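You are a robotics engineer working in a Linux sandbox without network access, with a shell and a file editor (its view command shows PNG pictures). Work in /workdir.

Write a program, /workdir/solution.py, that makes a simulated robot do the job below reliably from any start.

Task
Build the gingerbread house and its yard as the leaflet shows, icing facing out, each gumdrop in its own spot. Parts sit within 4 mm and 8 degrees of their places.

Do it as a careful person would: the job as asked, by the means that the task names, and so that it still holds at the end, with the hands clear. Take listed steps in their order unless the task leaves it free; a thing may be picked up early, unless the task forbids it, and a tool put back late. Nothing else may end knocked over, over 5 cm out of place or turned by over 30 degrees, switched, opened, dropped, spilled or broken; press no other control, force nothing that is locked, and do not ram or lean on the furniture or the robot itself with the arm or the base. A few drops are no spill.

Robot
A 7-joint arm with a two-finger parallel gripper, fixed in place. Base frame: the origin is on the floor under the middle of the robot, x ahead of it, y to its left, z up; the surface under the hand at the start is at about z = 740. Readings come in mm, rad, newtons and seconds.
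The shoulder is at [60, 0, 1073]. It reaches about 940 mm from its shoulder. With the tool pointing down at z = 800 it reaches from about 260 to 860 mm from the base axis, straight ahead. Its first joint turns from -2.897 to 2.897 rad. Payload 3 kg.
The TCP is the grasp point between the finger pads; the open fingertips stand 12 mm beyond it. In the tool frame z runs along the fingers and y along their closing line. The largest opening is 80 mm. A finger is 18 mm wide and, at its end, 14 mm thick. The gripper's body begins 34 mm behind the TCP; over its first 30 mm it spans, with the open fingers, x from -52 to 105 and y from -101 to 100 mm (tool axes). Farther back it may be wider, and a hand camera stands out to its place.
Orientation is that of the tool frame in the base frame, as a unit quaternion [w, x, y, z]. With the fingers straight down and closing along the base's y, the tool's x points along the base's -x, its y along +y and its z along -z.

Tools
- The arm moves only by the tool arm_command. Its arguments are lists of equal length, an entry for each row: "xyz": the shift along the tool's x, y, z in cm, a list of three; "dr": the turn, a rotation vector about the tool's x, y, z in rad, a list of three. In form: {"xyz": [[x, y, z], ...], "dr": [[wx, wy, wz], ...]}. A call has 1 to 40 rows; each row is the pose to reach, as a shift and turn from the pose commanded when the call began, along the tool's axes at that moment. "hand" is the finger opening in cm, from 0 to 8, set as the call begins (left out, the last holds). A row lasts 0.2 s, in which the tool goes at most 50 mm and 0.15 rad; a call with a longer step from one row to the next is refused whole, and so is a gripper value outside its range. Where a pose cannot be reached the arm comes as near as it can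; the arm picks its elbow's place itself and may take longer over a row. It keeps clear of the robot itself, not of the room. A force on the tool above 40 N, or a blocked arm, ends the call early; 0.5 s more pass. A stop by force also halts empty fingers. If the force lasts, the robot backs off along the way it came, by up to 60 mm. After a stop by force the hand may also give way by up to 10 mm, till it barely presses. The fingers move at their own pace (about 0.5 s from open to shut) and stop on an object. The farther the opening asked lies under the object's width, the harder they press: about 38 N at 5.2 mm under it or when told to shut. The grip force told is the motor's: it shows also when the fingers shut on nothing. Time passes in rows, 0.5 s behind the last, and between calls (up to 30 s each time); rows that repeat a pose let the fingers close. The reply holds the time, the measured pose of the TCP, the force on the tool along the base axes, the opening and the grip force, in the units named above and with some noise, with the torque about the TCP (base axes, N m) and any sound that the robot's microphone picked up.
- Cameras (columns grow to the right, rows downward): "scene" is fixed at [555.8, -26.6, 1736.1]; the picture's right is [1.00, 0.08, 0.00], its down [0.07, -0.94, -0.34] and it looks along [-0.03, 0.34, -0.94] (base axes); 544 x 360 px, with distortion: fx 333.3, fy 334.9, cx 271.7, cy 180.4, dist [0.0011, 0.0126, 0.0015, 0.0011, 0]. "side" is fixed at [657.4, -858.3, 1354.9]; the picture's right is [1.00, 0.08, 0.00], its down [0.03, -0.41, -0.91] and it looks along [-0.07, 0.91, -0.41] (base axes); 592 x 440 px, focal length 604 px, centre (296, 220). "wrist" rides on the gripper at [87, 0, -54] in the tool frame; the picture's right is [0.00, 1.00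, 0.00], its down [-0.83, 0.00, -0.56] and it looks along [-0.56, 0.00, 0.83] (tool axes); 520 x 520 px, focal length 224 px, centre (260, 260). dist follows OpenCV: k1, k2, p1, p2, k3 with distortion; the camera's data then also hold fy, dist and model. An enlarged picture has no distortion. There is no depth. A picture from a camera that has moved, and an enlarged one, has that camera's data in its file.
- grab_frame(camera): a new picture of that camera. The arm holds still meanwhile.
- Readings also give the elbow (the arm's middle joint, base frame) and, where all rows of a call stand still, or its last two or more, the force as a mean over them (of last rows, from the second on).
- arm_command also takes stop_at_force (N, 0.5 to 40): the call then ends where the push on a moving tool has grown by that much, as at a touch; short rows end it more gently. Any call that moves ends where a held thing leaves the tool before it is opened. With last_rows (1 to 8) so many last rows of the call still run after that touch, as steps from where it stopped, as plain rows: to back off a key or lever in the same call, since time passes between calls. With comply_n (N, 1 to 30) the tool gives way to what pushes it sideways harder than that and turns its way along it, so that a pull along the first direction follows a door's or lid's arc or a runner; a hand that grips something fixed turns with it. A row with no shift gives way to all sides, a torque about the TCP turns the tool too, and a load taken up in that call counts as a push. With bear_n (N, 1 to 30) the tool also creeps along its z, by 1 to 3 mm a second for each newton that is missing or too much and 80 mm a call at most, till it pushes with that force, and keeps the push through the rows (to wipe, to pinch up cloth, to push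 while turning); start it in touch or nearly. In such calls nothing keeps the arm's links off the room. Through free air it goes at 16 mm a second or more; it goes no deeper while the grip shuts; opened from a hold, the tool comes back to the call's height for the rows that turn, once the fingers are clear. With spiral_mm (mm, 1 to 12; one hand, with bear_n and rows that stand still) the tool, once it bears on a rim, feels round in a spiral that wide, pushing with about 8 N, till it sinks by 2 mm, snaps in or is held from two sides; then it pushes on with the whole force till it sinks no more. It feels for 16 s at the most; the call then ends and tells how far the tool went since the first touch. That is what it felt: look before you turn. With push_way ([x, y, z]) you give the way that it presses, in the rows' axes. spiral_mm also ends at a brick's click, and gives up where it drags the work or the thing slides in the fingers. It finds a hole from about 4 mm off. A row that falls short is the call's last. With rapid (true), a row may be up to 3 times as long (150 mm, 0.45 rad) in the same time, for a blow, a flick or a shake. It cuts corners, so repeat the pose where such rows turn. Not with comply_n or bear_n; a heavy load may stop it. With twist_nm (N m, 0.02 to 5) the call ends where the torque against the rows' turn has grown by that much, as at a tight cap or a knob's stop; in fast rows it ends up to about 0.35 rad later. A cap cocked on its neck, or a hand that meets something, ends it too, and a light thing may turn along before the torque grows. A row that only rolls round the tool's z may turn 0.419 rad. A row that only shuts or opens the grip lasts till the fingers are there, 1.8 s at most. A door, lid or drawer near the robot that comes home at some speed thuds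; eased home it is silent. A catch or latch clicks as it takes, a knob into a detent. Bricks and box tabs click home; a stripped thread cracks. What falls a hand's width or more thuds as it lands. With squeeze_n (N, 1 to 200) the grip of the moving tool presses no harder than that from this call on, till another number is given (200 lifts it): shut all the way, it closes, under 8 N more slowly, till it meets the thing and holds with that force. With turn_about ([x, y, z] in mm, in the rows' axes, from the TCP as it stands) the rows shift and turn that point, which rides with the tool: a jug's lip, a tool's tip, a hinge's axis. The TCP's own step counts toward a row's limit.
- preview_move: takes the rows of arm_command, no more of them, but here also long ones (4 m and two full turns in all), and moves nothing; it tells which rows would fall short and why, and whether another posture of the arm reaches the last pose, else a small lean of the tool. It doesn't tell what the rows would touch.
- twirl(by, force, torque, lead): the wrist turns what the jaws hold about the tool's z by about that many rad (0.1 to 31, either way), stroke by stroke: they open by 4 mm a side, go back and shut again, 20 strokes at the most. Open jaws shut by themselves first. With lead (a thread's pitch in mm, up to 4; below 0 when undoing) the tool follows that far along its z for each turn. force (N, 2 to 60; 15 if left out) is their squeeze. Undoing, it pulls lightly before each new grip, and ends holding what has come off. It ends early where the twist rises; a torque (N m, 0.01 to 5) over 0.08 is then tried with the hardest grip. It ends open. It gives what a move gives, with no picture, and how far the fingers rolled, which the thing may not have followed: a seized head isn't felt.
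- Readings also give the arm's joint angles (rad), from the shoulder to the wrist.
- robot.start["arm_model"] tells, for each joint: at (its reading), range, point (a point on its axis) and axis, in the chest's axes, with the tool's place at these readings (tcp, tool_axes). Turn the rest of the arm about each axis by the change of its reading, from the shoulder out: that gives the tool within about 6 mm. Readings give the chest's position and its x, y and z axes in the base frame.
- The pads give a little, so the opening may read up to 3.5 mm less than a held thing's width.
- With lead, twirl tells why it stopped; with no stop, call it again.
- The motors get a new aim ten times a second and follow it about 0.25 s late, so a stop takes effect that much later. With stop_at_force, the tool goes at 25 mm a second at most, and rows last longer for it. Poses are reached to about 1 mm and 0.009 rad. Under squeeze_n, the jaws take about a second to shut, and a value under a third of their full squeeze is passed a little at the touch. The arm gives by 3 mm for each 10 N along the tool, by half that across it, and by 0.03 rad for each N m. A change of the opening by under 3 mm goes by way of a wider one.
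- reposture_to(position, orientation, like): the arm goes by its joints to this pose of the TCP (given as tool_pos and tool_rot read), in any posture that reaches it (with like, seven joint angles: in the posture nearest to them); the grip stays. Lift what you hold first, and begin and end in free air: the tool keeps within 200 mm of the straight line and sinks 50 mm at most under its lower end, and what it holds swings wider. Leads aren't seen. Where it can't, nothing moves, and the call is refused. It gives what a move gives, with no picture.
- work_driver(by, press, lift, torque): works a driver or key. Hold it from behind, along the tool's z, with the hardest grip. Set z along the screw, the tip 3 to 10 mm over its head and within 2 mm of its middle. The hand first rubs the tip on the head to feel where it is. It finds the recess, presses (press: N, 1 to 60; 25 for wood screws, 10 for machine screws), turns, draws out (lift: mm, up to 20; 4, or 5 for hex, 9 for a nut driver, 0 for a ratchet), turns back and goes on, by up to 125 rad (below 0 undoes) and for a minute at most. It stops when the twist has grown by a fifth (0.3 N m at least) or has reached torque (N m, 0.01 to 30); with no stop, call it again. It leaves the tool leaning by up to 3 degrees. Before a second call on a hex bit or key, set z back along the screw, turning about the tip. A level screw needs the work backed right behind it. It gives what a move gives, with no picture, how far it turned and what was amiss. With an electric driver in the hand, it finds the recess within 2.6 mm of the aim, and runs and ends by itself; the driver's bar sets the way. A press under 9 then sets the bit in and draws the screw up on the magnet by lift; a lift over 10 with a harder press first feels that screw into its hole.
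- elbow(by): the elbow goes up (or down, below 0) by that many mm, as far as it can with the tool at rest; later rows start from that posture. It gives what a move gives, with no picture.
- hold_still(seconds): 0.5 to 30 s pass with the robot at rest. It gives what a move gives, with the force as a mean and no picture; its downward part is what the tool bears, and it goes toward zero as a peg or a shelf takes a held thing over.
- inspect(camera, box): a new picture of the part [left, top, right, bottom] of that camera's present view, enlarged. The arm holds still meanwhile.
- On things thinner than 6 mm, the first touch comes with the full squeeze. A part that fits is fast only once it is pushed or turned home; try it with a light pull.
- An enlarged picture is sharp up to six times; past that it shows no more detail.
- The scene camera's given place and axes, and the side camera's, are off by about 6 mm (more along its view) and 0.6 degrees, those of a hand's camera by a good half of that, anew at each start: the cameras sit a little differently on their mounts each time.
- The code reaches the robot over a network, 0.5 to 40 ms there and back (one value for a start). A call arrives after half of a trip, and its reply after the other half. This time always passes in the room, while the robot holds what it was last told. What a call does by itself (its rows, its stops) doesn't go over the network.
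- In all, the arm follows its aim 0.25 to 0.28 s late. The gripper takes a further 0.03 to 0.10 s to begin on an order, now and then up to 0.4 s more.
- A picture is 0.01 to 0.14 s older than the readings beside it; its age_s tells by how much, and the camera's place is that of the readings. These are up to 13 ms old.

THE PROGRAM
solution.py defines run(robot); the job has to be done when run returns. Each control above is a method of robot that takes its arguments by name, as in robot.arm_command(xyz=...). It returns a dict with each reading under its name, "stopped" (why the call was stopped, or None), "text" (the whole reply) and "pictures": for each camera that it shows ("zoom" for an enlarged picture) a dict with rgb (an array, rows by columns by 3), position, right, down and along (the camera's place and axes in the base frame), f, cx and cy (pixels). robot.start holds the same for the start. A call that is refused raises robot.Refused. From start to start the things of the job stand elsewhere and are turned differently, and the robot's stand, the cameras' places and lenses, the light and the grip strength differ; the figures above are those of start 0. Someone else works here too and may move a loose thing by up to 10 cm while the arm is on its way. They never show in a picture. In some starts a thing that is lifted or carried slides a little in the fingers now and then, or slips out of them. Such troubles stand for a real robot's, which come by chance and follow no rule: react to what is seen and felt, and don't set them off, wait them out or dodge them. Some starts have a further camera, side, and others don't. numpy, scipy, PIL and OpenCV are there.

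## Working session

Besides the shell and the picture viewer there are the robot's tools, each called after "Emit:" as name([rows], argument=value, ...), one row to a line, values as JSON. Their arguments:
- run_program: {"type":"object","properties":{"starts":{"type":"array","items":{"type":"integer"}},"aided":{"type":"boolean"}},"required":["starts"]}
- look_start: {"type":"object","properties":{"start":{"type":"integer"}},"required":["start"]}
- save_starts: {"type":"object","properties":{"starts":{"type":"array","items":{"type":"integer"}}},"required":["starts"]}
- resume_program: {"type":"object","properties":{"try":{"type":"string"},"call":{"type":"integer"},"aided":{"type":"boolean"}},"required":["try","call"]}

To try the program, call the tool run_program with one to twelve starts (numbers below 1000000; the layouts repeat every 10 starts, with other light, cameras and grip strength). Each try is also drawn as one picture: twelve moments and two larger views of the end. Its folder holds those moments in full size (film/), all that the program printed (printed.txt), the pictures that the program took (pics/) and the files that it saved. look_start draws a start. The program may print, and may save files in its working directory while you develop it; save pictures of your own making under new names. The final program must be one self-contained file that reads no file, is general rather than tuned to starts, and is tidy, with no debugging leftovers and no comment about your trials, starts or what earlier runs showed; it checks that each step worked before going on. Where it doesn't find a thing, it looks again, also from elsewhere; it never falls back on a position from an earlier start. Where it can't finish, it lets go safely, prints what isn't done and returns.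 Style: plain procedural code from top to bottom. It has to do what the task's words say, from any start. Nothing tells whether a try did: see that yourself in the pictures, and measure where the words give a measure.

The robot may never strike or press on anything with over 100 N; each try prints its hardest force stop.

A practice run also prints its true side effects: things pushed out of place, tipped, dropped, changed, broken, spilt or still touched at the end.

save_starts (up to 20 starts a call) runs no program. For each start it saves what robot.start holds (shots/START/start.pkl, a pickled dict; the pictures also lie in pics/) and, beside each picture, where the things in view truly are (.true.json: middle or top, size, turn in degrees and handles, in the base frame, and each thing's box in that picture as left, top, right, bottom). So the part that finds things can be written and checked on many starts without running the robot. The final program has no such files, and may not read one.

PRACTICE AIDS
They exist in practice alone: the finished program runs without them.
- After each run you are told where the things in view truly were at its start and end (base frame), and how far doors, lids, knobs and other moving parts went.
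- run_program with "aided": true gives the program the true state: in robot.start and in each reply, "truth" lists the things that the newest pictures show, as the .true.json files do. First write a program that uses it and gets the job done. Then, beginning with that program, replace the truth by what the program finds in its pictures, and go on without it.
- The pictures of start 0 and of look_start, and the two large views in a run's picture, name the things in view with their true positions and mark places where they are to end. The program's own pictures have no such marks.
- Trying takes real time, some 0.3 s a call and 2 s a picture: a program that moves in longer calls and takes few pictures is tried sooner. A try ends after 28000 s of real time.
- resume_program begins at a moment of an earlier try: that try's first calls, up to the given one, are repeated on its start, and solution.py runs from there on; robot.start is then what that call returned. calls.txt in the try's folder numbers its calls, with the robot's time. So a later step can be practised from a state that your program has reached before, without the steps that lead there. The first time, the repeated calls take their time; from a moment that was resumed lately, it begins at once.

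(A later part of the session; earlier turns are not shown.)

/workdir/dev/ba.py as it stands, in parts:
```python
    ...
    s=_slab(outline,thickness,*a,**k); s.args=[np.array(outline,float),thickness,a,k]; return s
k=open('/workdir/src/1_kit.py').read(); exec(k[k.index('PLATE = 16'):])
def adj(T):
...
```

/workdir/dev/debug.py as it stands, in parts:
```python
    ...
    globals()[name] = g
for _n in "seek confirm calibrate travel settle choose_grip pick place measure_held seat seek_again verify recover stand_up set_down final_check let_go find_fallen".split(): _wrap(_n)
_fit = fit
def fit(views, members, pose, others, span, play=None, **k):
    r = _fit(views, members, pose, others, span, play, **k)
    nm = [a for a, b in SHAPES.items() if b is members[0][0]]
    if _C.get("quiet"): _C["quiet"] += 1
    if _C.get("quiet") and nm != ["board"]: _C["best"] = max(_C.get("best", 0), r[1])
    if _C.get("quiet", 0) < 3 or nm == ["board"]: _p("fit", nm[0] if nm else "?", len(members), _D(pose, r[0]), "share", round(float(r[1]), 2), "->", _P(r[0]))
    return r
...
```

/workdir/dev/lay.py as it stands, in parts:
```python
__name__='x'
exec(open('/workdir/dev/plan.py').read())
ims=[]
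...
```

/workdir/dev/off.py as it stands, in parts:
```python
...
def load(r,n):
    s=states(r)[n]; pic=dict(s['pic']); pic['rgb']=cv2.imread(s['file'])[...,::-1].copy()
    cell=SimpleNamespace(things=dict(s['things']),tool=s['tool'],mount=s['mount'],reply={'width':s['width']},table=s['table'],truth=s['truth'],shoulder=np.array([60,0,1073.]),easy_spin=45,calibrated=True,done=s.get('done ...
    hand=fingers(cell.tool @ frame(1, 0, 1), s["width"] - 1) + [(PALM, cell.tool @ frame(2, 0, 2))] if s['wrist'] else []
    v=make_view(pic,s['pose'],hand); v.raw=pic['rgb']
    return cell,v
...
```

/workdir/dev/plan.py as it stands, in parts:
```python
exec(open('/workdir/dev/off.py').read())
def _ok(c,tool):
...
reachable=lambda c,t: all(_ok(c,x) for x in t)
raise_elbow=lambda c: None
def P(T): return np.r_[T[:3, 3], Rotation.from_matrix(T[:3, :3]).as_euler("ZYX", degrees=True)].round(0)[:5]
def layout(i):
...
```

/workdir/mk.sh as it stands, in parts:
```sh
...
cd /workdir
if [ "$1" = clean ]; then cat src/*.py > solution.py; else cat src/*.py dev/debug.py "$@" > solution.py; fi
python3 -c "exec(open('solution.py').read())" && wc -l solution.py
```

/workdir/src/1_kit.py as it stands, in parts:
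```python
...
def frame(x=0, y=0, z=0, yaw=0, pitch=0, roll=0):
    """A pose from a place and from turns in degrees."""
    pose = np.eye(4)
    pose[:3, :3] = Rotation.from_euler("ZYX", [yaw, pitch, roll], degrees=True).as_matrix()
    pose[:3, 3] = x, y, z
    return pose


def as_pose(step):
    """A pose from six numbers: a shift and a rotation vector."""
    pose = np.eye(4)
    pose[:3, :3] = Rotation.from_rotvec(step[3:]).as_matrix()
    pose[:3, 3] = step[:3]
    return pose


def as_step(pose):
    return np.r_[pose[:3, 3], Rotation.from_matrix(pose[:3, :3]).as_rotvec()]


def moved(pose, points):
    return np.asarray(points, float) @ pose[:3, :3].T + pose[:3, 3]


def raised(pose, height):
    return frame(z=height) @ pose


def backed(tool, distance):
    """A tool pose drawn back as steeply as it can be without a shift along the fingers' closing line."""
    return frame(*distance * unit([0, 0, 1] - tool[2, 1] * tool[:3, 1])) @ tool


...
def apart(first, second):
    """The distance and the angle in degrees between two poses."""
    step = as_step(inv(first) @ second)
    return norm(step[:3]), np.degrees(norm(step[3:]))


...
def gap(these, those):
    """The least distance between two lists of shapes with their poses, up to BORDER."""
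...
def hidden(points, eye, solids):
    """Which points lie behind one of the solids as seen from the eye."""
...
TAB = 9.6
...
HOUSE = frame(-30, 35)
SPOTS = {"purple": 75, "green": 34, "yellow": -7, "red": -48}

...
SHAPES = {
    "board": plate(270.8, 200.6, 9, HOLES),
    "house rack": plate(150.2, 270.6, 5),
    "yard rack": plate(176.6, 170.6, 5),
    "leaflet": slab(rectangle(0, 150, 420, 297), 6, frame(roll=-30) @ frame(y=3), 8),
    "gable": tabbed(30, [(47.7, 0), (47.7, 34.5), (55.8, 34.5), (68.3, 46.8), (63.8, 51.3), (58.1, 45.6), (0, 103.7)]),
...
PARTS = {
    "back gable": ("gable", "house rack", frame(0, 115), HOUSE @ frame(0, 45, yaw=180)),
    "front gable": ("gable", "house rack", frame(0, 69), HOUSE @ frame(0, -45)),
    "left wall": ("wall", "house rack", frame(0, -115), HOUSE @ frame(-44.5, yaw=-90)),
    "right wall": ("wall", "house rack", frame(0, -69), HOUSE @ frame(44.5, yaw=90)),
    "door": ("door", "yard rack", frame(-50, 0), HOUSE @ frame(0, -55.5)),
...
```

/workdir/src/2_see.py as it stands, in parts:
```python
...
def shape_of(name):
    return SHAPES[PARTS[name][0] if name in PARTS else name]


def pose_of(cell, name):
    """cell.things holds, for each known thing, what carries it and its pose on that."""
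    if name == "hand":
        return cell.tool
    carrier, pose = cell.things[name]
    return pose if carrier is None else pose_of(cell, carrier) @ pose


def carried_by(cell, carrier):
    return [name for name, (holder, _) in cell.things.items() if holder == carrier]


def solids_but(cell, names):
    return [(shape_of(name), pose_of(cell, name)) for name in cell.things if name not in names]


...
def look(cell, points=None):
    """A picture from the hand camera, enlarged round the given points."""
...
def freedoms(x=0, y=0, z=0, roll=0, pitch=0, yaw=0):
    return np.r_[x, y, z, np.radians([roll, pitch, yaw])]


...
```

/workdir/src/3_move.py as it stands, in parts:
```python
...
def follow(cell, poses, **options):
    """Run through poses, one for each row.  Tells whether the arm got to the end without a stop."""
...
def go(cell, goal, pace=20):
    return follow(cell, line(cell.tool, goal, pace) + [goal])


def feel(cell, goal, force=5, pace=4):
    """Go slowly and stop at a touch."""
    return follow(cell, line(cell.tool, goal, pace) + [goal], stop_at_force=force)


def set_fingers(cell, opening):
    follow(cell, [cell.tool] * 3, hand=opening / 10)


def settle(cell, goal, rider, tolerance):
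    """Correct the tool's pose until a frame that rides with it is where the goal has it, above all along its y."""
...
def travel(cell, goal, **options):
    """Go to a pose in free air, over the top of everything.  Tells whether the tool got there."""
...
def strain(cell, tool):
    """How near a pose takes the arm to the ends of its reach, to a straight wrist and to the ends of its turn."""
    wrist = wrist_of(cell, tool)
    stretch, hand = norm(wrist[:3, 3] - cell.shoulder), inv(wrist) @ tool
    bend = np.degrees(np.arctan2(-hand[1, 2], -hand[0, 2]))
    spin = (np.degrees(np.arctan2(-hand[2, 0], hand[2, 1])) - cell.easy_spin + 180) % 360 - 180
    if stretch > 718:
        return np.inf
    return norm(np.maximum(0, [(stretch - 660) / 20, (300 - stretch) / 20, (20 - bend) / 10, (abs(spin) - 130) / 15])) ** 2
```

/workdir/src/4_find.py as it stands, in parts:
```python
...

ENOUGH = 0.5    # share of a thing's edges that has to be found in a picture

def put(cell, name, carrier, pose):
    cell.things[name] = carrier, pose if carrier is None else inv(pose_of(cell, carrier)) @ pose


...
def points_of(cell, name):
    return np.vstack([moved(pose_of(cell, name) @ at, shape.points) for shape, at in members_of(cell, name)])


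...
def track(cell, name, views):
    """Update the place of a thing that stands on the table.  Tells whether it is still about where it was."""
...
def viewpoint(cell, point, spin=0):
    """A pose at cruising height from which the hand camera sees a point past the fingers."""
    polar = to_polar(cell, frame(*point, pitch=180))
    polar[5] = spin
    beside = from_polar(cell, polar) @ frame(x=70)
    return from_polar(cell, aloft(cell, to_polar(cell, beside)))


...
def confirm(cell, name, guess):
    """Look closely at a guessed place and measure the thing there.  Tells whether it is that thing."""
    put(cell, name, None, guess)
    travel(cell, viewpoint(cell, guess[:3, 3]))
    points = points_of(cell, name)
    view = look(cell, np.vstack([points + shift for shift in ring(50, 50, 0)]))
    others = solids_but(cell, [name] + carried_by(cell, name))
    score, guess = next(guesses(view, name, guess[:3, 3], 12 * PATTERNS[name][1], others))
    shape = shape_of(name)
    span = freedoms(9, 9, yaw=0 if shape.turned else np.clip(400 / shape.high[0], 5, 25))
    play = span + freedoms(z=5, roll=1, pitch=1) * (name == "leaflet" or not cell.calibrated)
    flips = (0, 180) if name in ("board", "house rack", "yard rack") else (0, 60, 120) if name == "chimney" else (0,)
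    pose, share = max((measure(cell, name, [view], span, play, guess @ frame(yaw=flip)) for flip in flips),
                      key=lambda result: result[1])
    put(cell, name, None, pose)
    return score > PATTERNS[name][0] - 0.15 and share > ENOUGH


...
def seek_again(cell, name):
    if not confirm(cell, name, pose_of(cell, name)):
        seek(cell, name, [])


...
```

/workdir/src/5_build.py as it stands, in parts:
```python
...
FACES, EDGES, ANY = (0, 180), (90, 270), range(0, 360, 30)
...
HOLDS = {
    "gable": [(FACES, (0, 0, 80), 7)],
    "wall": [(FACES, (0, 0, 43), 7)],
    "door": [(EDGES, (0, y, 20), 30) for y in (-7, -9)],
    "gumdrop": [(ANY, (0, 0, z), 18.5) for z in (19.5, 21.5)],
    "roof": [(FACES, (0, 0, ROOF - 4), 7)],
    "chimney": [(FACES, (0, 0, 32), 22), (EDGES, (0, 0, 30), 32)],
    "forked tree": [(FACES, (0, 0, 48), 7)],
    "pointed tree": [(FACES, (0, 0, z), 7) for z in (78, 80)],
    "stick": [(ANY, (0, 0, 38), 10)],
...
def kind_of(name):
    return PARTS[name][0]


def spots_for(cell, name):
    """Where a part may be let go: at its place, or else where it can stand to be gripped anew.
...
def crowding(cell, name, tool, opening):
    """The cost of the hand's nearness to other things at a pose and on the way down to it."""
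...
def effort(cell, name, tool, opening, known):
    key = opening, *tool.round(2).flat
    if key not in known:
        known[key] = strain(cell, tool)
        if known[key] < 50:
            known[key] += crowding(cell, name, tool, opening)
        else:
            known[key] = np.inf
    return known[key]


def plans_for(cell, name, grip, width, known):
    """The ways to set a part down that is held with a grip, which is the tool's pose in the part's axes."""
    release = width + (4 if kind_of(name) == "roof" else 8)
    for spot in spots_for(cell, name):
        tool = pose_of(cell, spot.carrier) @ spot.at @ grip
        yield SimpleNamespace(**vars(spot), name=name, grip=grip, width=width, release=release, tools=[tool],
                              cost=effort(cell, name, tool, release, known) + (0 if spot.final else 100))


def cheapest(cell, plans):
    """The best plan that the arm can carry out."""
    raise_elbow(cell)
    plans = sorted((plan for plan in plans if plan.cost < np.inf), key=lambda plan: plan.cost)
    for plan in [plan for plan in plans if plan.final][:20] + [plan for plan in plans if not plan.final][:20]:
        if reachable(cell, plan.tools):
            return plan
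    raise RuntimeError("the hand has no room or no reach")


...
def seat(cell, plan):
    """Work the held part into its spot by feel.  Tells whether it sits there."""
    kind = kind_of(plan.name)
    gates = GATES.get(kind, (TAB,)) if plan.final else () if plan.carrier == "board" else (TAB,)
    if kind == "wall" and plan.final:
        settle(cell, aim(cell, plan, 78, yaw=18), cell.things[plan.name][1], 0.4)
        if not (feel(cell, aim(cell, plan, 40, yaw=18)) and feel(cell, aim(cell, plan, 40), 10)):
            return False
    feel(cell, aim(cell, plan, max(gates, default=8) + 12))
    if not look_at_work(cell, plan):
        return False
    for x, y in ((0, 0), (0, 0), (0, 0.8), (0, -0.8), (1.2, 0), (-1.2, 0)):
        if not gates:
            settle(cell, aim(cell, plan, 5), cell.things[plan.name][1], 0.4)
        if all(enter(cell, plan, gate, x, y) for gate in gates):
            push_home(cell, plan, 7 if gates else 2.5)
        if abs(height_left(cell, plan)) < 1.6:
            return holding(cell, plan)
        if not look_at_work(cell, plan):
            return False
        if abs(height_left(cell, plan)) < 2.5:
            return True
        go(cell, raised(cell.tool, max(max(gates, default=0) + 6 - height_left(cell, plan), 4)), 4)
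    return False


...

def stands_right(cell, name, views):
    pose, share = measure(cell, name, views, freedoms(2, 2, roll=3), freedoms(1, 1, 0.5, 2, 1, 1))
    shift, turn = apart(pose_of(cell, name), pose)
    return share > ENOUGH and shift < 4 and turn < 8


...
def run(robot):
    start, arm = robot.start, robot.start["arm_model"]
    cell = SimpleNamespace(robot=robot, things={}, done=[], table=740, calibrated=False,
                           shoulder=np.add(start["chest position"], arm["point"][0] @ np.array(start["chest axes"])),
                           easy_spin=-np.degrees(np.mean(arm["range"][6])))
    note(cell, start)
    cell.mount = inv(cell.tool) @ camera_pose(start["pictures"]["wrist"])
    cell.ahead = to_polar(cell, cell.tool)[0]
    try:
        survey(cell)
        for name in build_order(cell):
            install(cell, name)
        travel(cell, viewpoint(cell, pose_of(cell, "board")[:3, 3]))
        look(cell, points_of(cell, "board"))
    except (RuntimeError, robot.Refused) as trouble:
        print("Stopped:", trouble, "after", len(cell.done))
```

View /workdir/v/m.png

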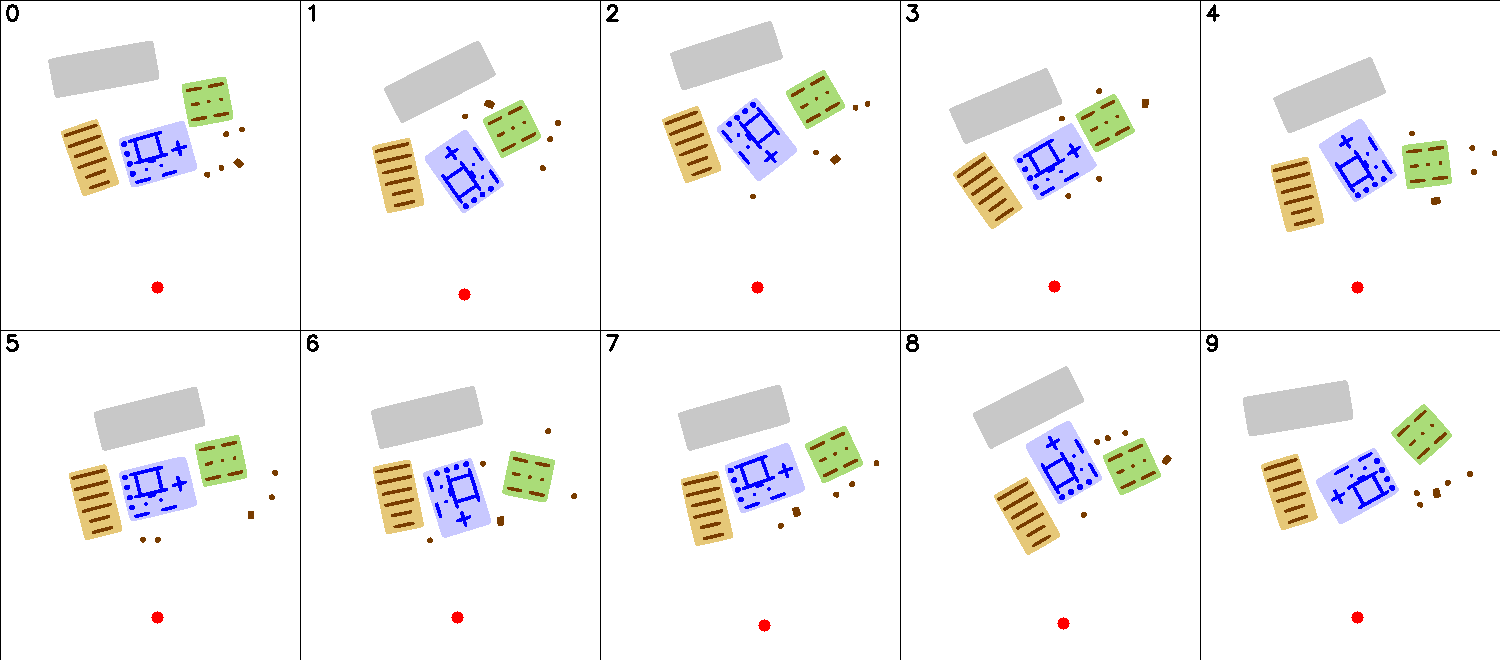

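```bash
cd /workdir && python3 - <<'E'
import re
def sub(f,a,b):
    s=open(f).read(); assert s.count(a)==1,(f,a,s.count(a)); open(f,'w').write(s.replace(a,b))
f='src/3_move.py'
sub(f,"(20 - bend) / 10","(20 - bend) / 16")
sub(f,"""            return False
    return True


def to_polar""","""            return False
    return np.hypot(along, across) < 2


def to_polar""")
f='src/4_find.py'
sub(f,"ENOUGH = 0.5    #","ENOUGH = 0.47   #")
f='src/5_build.py'
s=open(f).read()
a=s.index("def cheapest"); b=s.index("def stands_right")
new='''def grips_for(cell, name):
    """The ways to hold a part that leave the hand room both where it is and where it goes."""
    known, plans = {}, []
    for rank, (turns, point, width) in enumerate(HOLDS[kind_of(name)]):
        for yaw, lean in itertools.product(turns, range(-50, 51, 10)):
            grip = frame(*point, yaw=yaw, pitch=lean, roll=180)
            tool = pose_of(cell, name) @ grip
            cost = 3 * rank + (lean / 25) ** 2 + effort(cell, name, tool, width + 14, known)
            for plan in plans_for(cell, name, grip, width, known) if cost < np.inf else ():
                plan.cost += cost + abs(to_polar(cell, tool)[5] - to_polar(cell, plan.tools[0])[5]) / 500
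                plan.tools.insert(0, tool)
                plans.append(plan)
    return plans


def cheapest(cell, plans):
    """The best of the plans that the arm can carry out, or None."""
    raise_elbow(cell)
    plans = sorted(plans, key=lambda plan: plan.cost)
    return next((plan for plan in plans[:40] if reachable(cell, plan.tools)), None)


def choose(cell, plans, final=True):
    """The best plan, if possible one that is final or, as asked, one that is not."""
    for wanted in (final, not final):
        plan = cheapest(cell, [plan for plan in plans if plan.final == wanted])
        if plan:
            return plan
    raise RuntimeError("the hand has no room or no reach")


# ---------------------------------------------------------------- picking

def holding(cell, plan):
    return abs(cell.reply["width"] - plan.width + 1) < 2 + plan.width / 8


def grasp(cell, plan):
    """Close the fingers on a part.  Tells whether they hold it; if not, the hand is left over it."""
    name = plan.name
    stand = cell.things[name][0] or name
    arrived = travel(cell, backed(plan.tools[0], 60), hand=(plan.width + 14) / 10)
    if not (arrived and track(cell, stand, [look(cell, points_of(cell, stand))])):
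        seek_again(cell, stand)
        return False
    goal = pose_of(cell, name) @ plan.grip
    go(cell, backed(goal, 42))
    if feel(cell, goal) and settle(cell, goal, np.eye(4), 0.7):
        x, _, z, _, pitch, _ = as_step(inv(cell.tool) @ goal)
        plan.held = as_pose([x, 0, z, 0, pitch, 0]) @ inv(plan.grip)
        set_fingers(cell, 0)
        if holding(cell, plan):
            return True
        set_fingers(cell, plan.width + 14)
    go(cell, backed(cell.tool, 60))
    return False


def make_room(cell, name):
    """Draw a rack a little aside, by a part that stands in it, if that lets the hand take a part to its place."""
    for handle, way in itertools.product(("left roof", "left stick"), ((1, 0), (-1, 0), (0, -1), (0, 1))):
        rack = PARTS[handle][1]
        if cell.things[handle][0] != rack or rack in cell.drawn:
            continue
        before = pose_of(cell, rack)
        shift = frame(*30 * before[:3, :2] @ way)
        put(cell, rack, None, shift @ before)
        helps = (gap([(SHAPES[rack], shift @ before)], solids_but(cell, [rack] + carried_by(cell, rack))) > 3
                 and cheapest(cell, [plan for plan in grips_for(cell, name) if plan.final]))
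        put(cell, rack, None, before)
        plan = helps and cheapest(cell, grips_for(cell, handle))
        if plan and grasp(cell, plan):
            cell.drawn.append(rack)
            feel(cell, shift @ cell.tool, 12, 2)
            set_fingers(cell, plan.width + 14)
            go(cell, raised(cell.tool, 60))
            put(cell, rack, None, shift @ before)
            seek_again(cell, rack)
            return


def pick(cell, name):
    """Take a part from where it stands.  Returns the plan for it."""
    for _ in range(6):
        plan = cheapest(cell, [plan for plan in grips_for(cell, name) if plan.final])
        if plan is None:
            make_room(cell, name)
            plan = choose(cell, grips_for(cell, name))
        if grasp(cell, plan):
            cell.things[name] = "hand", plan.held
            follow(cell, [raised(cell.tool, height) for height in (2, 4, 7, 10, 14, 22, 35, 50, 60, 60)])
            return plan
    raise RuntimeError(f"the {name} could not be picked up")


def measure_held(cell, name, view):
    """Measure the part in the hand, which may have slid or turned between the pads.  The larger a slide, the
    better it has to explain the picture.  Tells whether the part was seen."""
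    members, others = [(shape_of(name), cell.things[name][1])], solids_but(cell, [name])
    best, merit = fit([view], members, cell.tool, others, freedoms(), freedoms(0.2, 0.3, 0.2, 0.2, 0.1, 0.3), (1, 0, 1))
    seen = merit > ENOUGH
    depth = int(12 - moved(members[0][1], shape_of(name).points)[:, 2].min())
    for x, z, pitch in sorted(itertools.product((-7, 0, 7), range(-7, depth + 3, 7), range(-32, 33, 8)), key=norm):
        if merit > 0.95 - 0.045 * np.sqrt(norm([x, z, pitch])):
            break
        pose, share = fit([view], members, cell.tool @ frame(x, 0, z, pitch=pitch), others,
                          freedoms(4, 0, 4, pitch=4.5), freedoms(1, 0.3, 1, 0.2, 1, 0.3), (1, 0, 1))
        doubt = 0.045 * np.sqrt(norm(apart(cell.tool, pose)))
        if share - doubt > merit and share > 0.6:
            best, merit, seen = pose, share - doubt, True
    if seen:
        put(cell, name, "hand", best @ members[0][1])
    return seen


def look_at_held(cell, plan):
    """Measure the held part unless other parts hide it.  Returns the view and whether the plan still suits."""
    points = points_of(cell, plan.name)
    view = look(cell, np.vstack([points, points + 15 * cell.tool[:3, 2]]))
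    parts = solids_but(cell, [plan.name] + list(STANDS))
    seen = holding(cell, plan) and (hidden(points, view.pose[:3, 3], parts).mean() > 0.1
                                    or measure_held(cell, plan.name, view))
    shift, turn = apart(np.eye(4), cell.things[plan.name][1] @ plan.grip)
    return view, seen and shift < 4 and turn < 4


# ---------------------------------------------------------------- placing

# kind: the height over its place at which it arrives, how it is held aside on the way down past the gables,
# and the heights at which it has to enter something narrow
HOVER = {"door": 135, "wall": 110, "pointed tree": 100}
ASIDE = {"door": frame(y=-10), "wall": frame(yaw=18)}
GATES = {"gumdrop": (5,), "roof": (), "chimney": (), "pointed tree": (64, 36)}
NUDGES = (0, 0), (0, 0), (1.5, 0), (-1.5, 0), (0, 0.9), (0, -0.9), (3, 0), (-3, 0)


def look_at_work(cell, plan):
    """Measure the held part and what it is to be set on.  Tells whether the plan still suits them."""
    close, suits = look_at_held(cell, plan)
    plan.lost = not track(cell, plan.carrier, [close, look(cell, points_of(cell, plan.carrier))])
    return suits and not plan.lost


def aim(cell, plan, height, offset=np.eye(4)):
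    """The tool's pose with the held part at a height over its spot."""
    return raised(pose_of(cell, plan.carrier) @ plan.at @ offset, height) @ inv(cell.things[plan.name][1])


def height_left(cell, plan):
    return pose_of(cell, plan.name)[2, 3] - (pose_of(cell, plan.carrier) @ plan.at)[2, 3]


def enter(cell, plan, gate, nudge):
    """Bring the held part over a narrow opening and a little way into it."""
    if feel(cell, aim(cell, plan, gate + 5, nudge)):
        if settle(cell, aim(cell, plan, gate + 2, nudge), cell.things[plan.name][1], 0.3):
            feel(cell, raised(cell.tool, gate - 4.5 - height_left(cell, plan)), 5, 2)
            if gate - 3 < height_left(cell, plan) < gate - 0.6:
                feel(cell, raised(cell.tool, -5), 9, 1.5)
    return height_left(cell, plan) < gate - 3


def push_home(cell, plan, force):
    """Lower the held part until it bears on something."""
    for _ in range(3):
        free = feel(cell, raised(cell.tool, -max(height_left(cell, plan), 0) - 1.5 - 0.3 * force), force, 1.5)
        if height_left(cell, plan) < 1 and (not free or cell.reply["ft_force"][2] > 2):
            return


def seat(cell, plan):
    """Work the held part into its spot by feel.  Tells whether it sits there."""
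    gates = GATES.get(kind_of(plan.name), (TAB,)) if plan.final else () if plan.carrier == "board" else (TAB,)
    feel(cell, aim(cell, plan, max(gates, default=8) + 12))
    if not look_at_work(cell, plan):
        return False
    for nudge in NUDGES:
        if not gates:
            settle(cell, aim(cell, plan, 5), cell.things[plan.name][1], 0.4)
        if all(enter(cell, plan, gate, frame(*nudge)) for gate in gates):
            push_home(cell, plan, 7 if gates else 2.5)
        if abs(height_left(cell, plan)) < 1.6:
            return holding(cell, plan)
        if not look_at_work(cell, plan):
            return False
        if abs(height_left(cell, plan)) < (4 if TAB in gates else 2.5):
            return True
        go(cell, raised(cell.tool, max(max(gates, default=0) + 6 - height_left(cell, plan), 4)), 4)
    return False


def bring_down(cell, plan):
    """Carry the held part over its spot and seat it.  Tells whether it sits there; if not, it is lifted again."""
    kind = kind_of(plan.name) if plan.final else None
    hover, aside = HOVER.get(kind, 45), ASIDE.get(kind, np.eye(4))
    going = travel(cell, aim(cell, plan, hover, aside)) and look_at_work(cell, plan)
    if going and kind in ASIDE:
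        going = (settle(cell, aim(cell, plan, hover - 30, aside), cell.things[plan.name][1], 0.4)
                 and feel(cell, aim(cell, plan, 40, aside)) and feel(cell, aim(cell, plan, 40), 10))
    if going and seat(cell, plan):
        return True
    if kind in ASIDE and height_left(cell, plan) < 45:
        go(cell, raised(cell.tool, 40 - height_left(cell, plan)), 4)
        go(cell, aim(cell, plan, 40, aside), 4)
    go(cell, raised(cell.tool, max(hover - height_left(cell, plan), 0)), 6)
    return False


def place(cell, plan):
    """Set the held part in a spot and let it go.  Returns the plan followed, or None if the part fell.
    A part that will not go into its place is stood where it can be gripped anew."""
    name, suits = plan.name, look_at_held(cell, plan)[1]
    for attempt in range(7):
        if not holding(cell, plan):
            return None
        if attempt or not suits:
            plan = choose(cell, plans_for(cell, name, inv(cell.things[name][1]), plan.width, {}), attempt < 3)
        if bring_down(cell, plan):
            break
        cell.failed.append(plan.tools[-1])
        if plan.lost:
            seek_again(cell, plan.carrier)
    else:
        raise RuntimeError(f"the {name} does not go in")
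    set_fingers(cell, plan.release)
    cell.things[name] = plan.carrier, PARTS[name][3] if plan.final else plan.at
    if kind_of(name) == "roof":
        go(cell, cell.tool @ frame(z=-30), 3)
    go(cell, raised(cell.tool, 50), 10)
    return plan


'''
s=s[:a]+new+s[b:]
open(f,'w').write(s)
sub(f,'''    for spot in spots_for(cell, name):
        tool = pose_of(cell, spot.carrier) @ spot.at @ grip
        yield SimpleNamespace(**vars(spot), name=name, grip=grip, width=width, release=release, tools=[tool],
                              cost=effort(cell, name, tool, release, known) + (0 if spot.final else 100))
''','''    plans = []
    for spot in spots_for(cell, name):
        tool = pose_of(cell, spot.carrier) @ spot.at @ grip
        plans.append(SimpleNamespace(**vars(spot), name=name, grip=grip, width=width, release=release, tools=[tool],
                                     lost=False, cost=effort(cell, name, tool, release, known)))
    return [plan for plan in plans if plan.cost < np.inf]
''')
sub(f,'''    key = opening, *tool.round(2).flat
    if key not in known:
        known[key] = strain(cell, tool)
        if known[key] < 50:
            known[key] += crowding(cell, name, tool, opening)
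        else:
            known[key] = np.inf
''','''    """The cost of a pose of the hand.  A pose near one that has failed costs more."""
    key = opening, *tool.round(2).flat
    if key not in known:
        cost = strain(cell, tool) + 2 * sum(max(apart(tool, failed)) < 15 for failed in cell.failed)
        known[key] = cost + crowding(cell, name, tool, opening) if cost < 50 else np.inf
''')
sub(f,'''    "forked tree": [(FACES, (0, 0, 48), 7)],
    "pointed tree": [(FACES, (0, 0, z), 7) for z in (78, 80)],''','''    "forked tree": [(FACES, (0, 0, 48), 7)],
    "pointed tree": [(FACES, (x, 0, z), 7) for x, z in ((0, 78), (0, 80), (5, 80), (-5, 80))],''')
sub(f,"things={}, done=[],","things={}, done=[], drawn=[], failed=[],")
sub('src/1_kit.py','SPOTS = {','STANDS = "board", "house rack", "yard rack"\nSPOTS = {')
s=open('src/4_find.py').read().replace('in ("board", "house rack", "yard rack")','in STANDS');open('src/4_find.py','w').write(s)
sub('dev/off.py',"calibrated=True,","calibrated=True,failed=[],drawn=[],")
sub('dev/plan.py',"def P(T)","choose_grip=lambda c,nm: choose(c,grips_for(c,nm))\ndef P(T)")
sub('dev/plan.py',"<712","<716")
sub('dev/debug.py',"choose_grip pick","cheapest make_room pick")
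E
cat > dev/x2.py <<'E'

_inst = install
def install(cell, name):
    _inst(cell, name)
    if len(cell.done) == len(PARTS):
        for spin in (-90, 0, 90, 180):
            travel(cell, viewpoint(cell, pose_of(cell, "board")[:3, 3], spin)); look(cell, points_of(cell, "board"))
E
./mk.sh dev/x2.py; time python3 dev/plan.py 0 2 3 8
```

```text
1303 solution.py
0 gaps 47 18 189 40 door 17 [0, -9, 20, 90, -30] | pointed t 27 [0, 0, 80, 0, -40] | left stic 8 [0, 0, 38, 60, -20] | right sti 9 [0, 0, 38, 30, -20]
2 gaps 42 82 120 31 purple gu 13 [0, 0, 20, -30, -10] | green gum 14 [0, 0, 22, 0, -30] | pointed t 14 [0, 0, 80, 0, -30]
3 gaps 70 25 90 25 door 11 [0, -7, 20, 90, -20] | REST green gumdrop | right sti 8 [0, 0, 38, 30, -10]
8 gaps 58 41 43 26 REST purple gumdrop | purple gumdrop NONE | yellow gu 8 [0, 0, 20, -120, 10]
real	2m49.366s
user	2m49.429s
sys	0m0.084s
```

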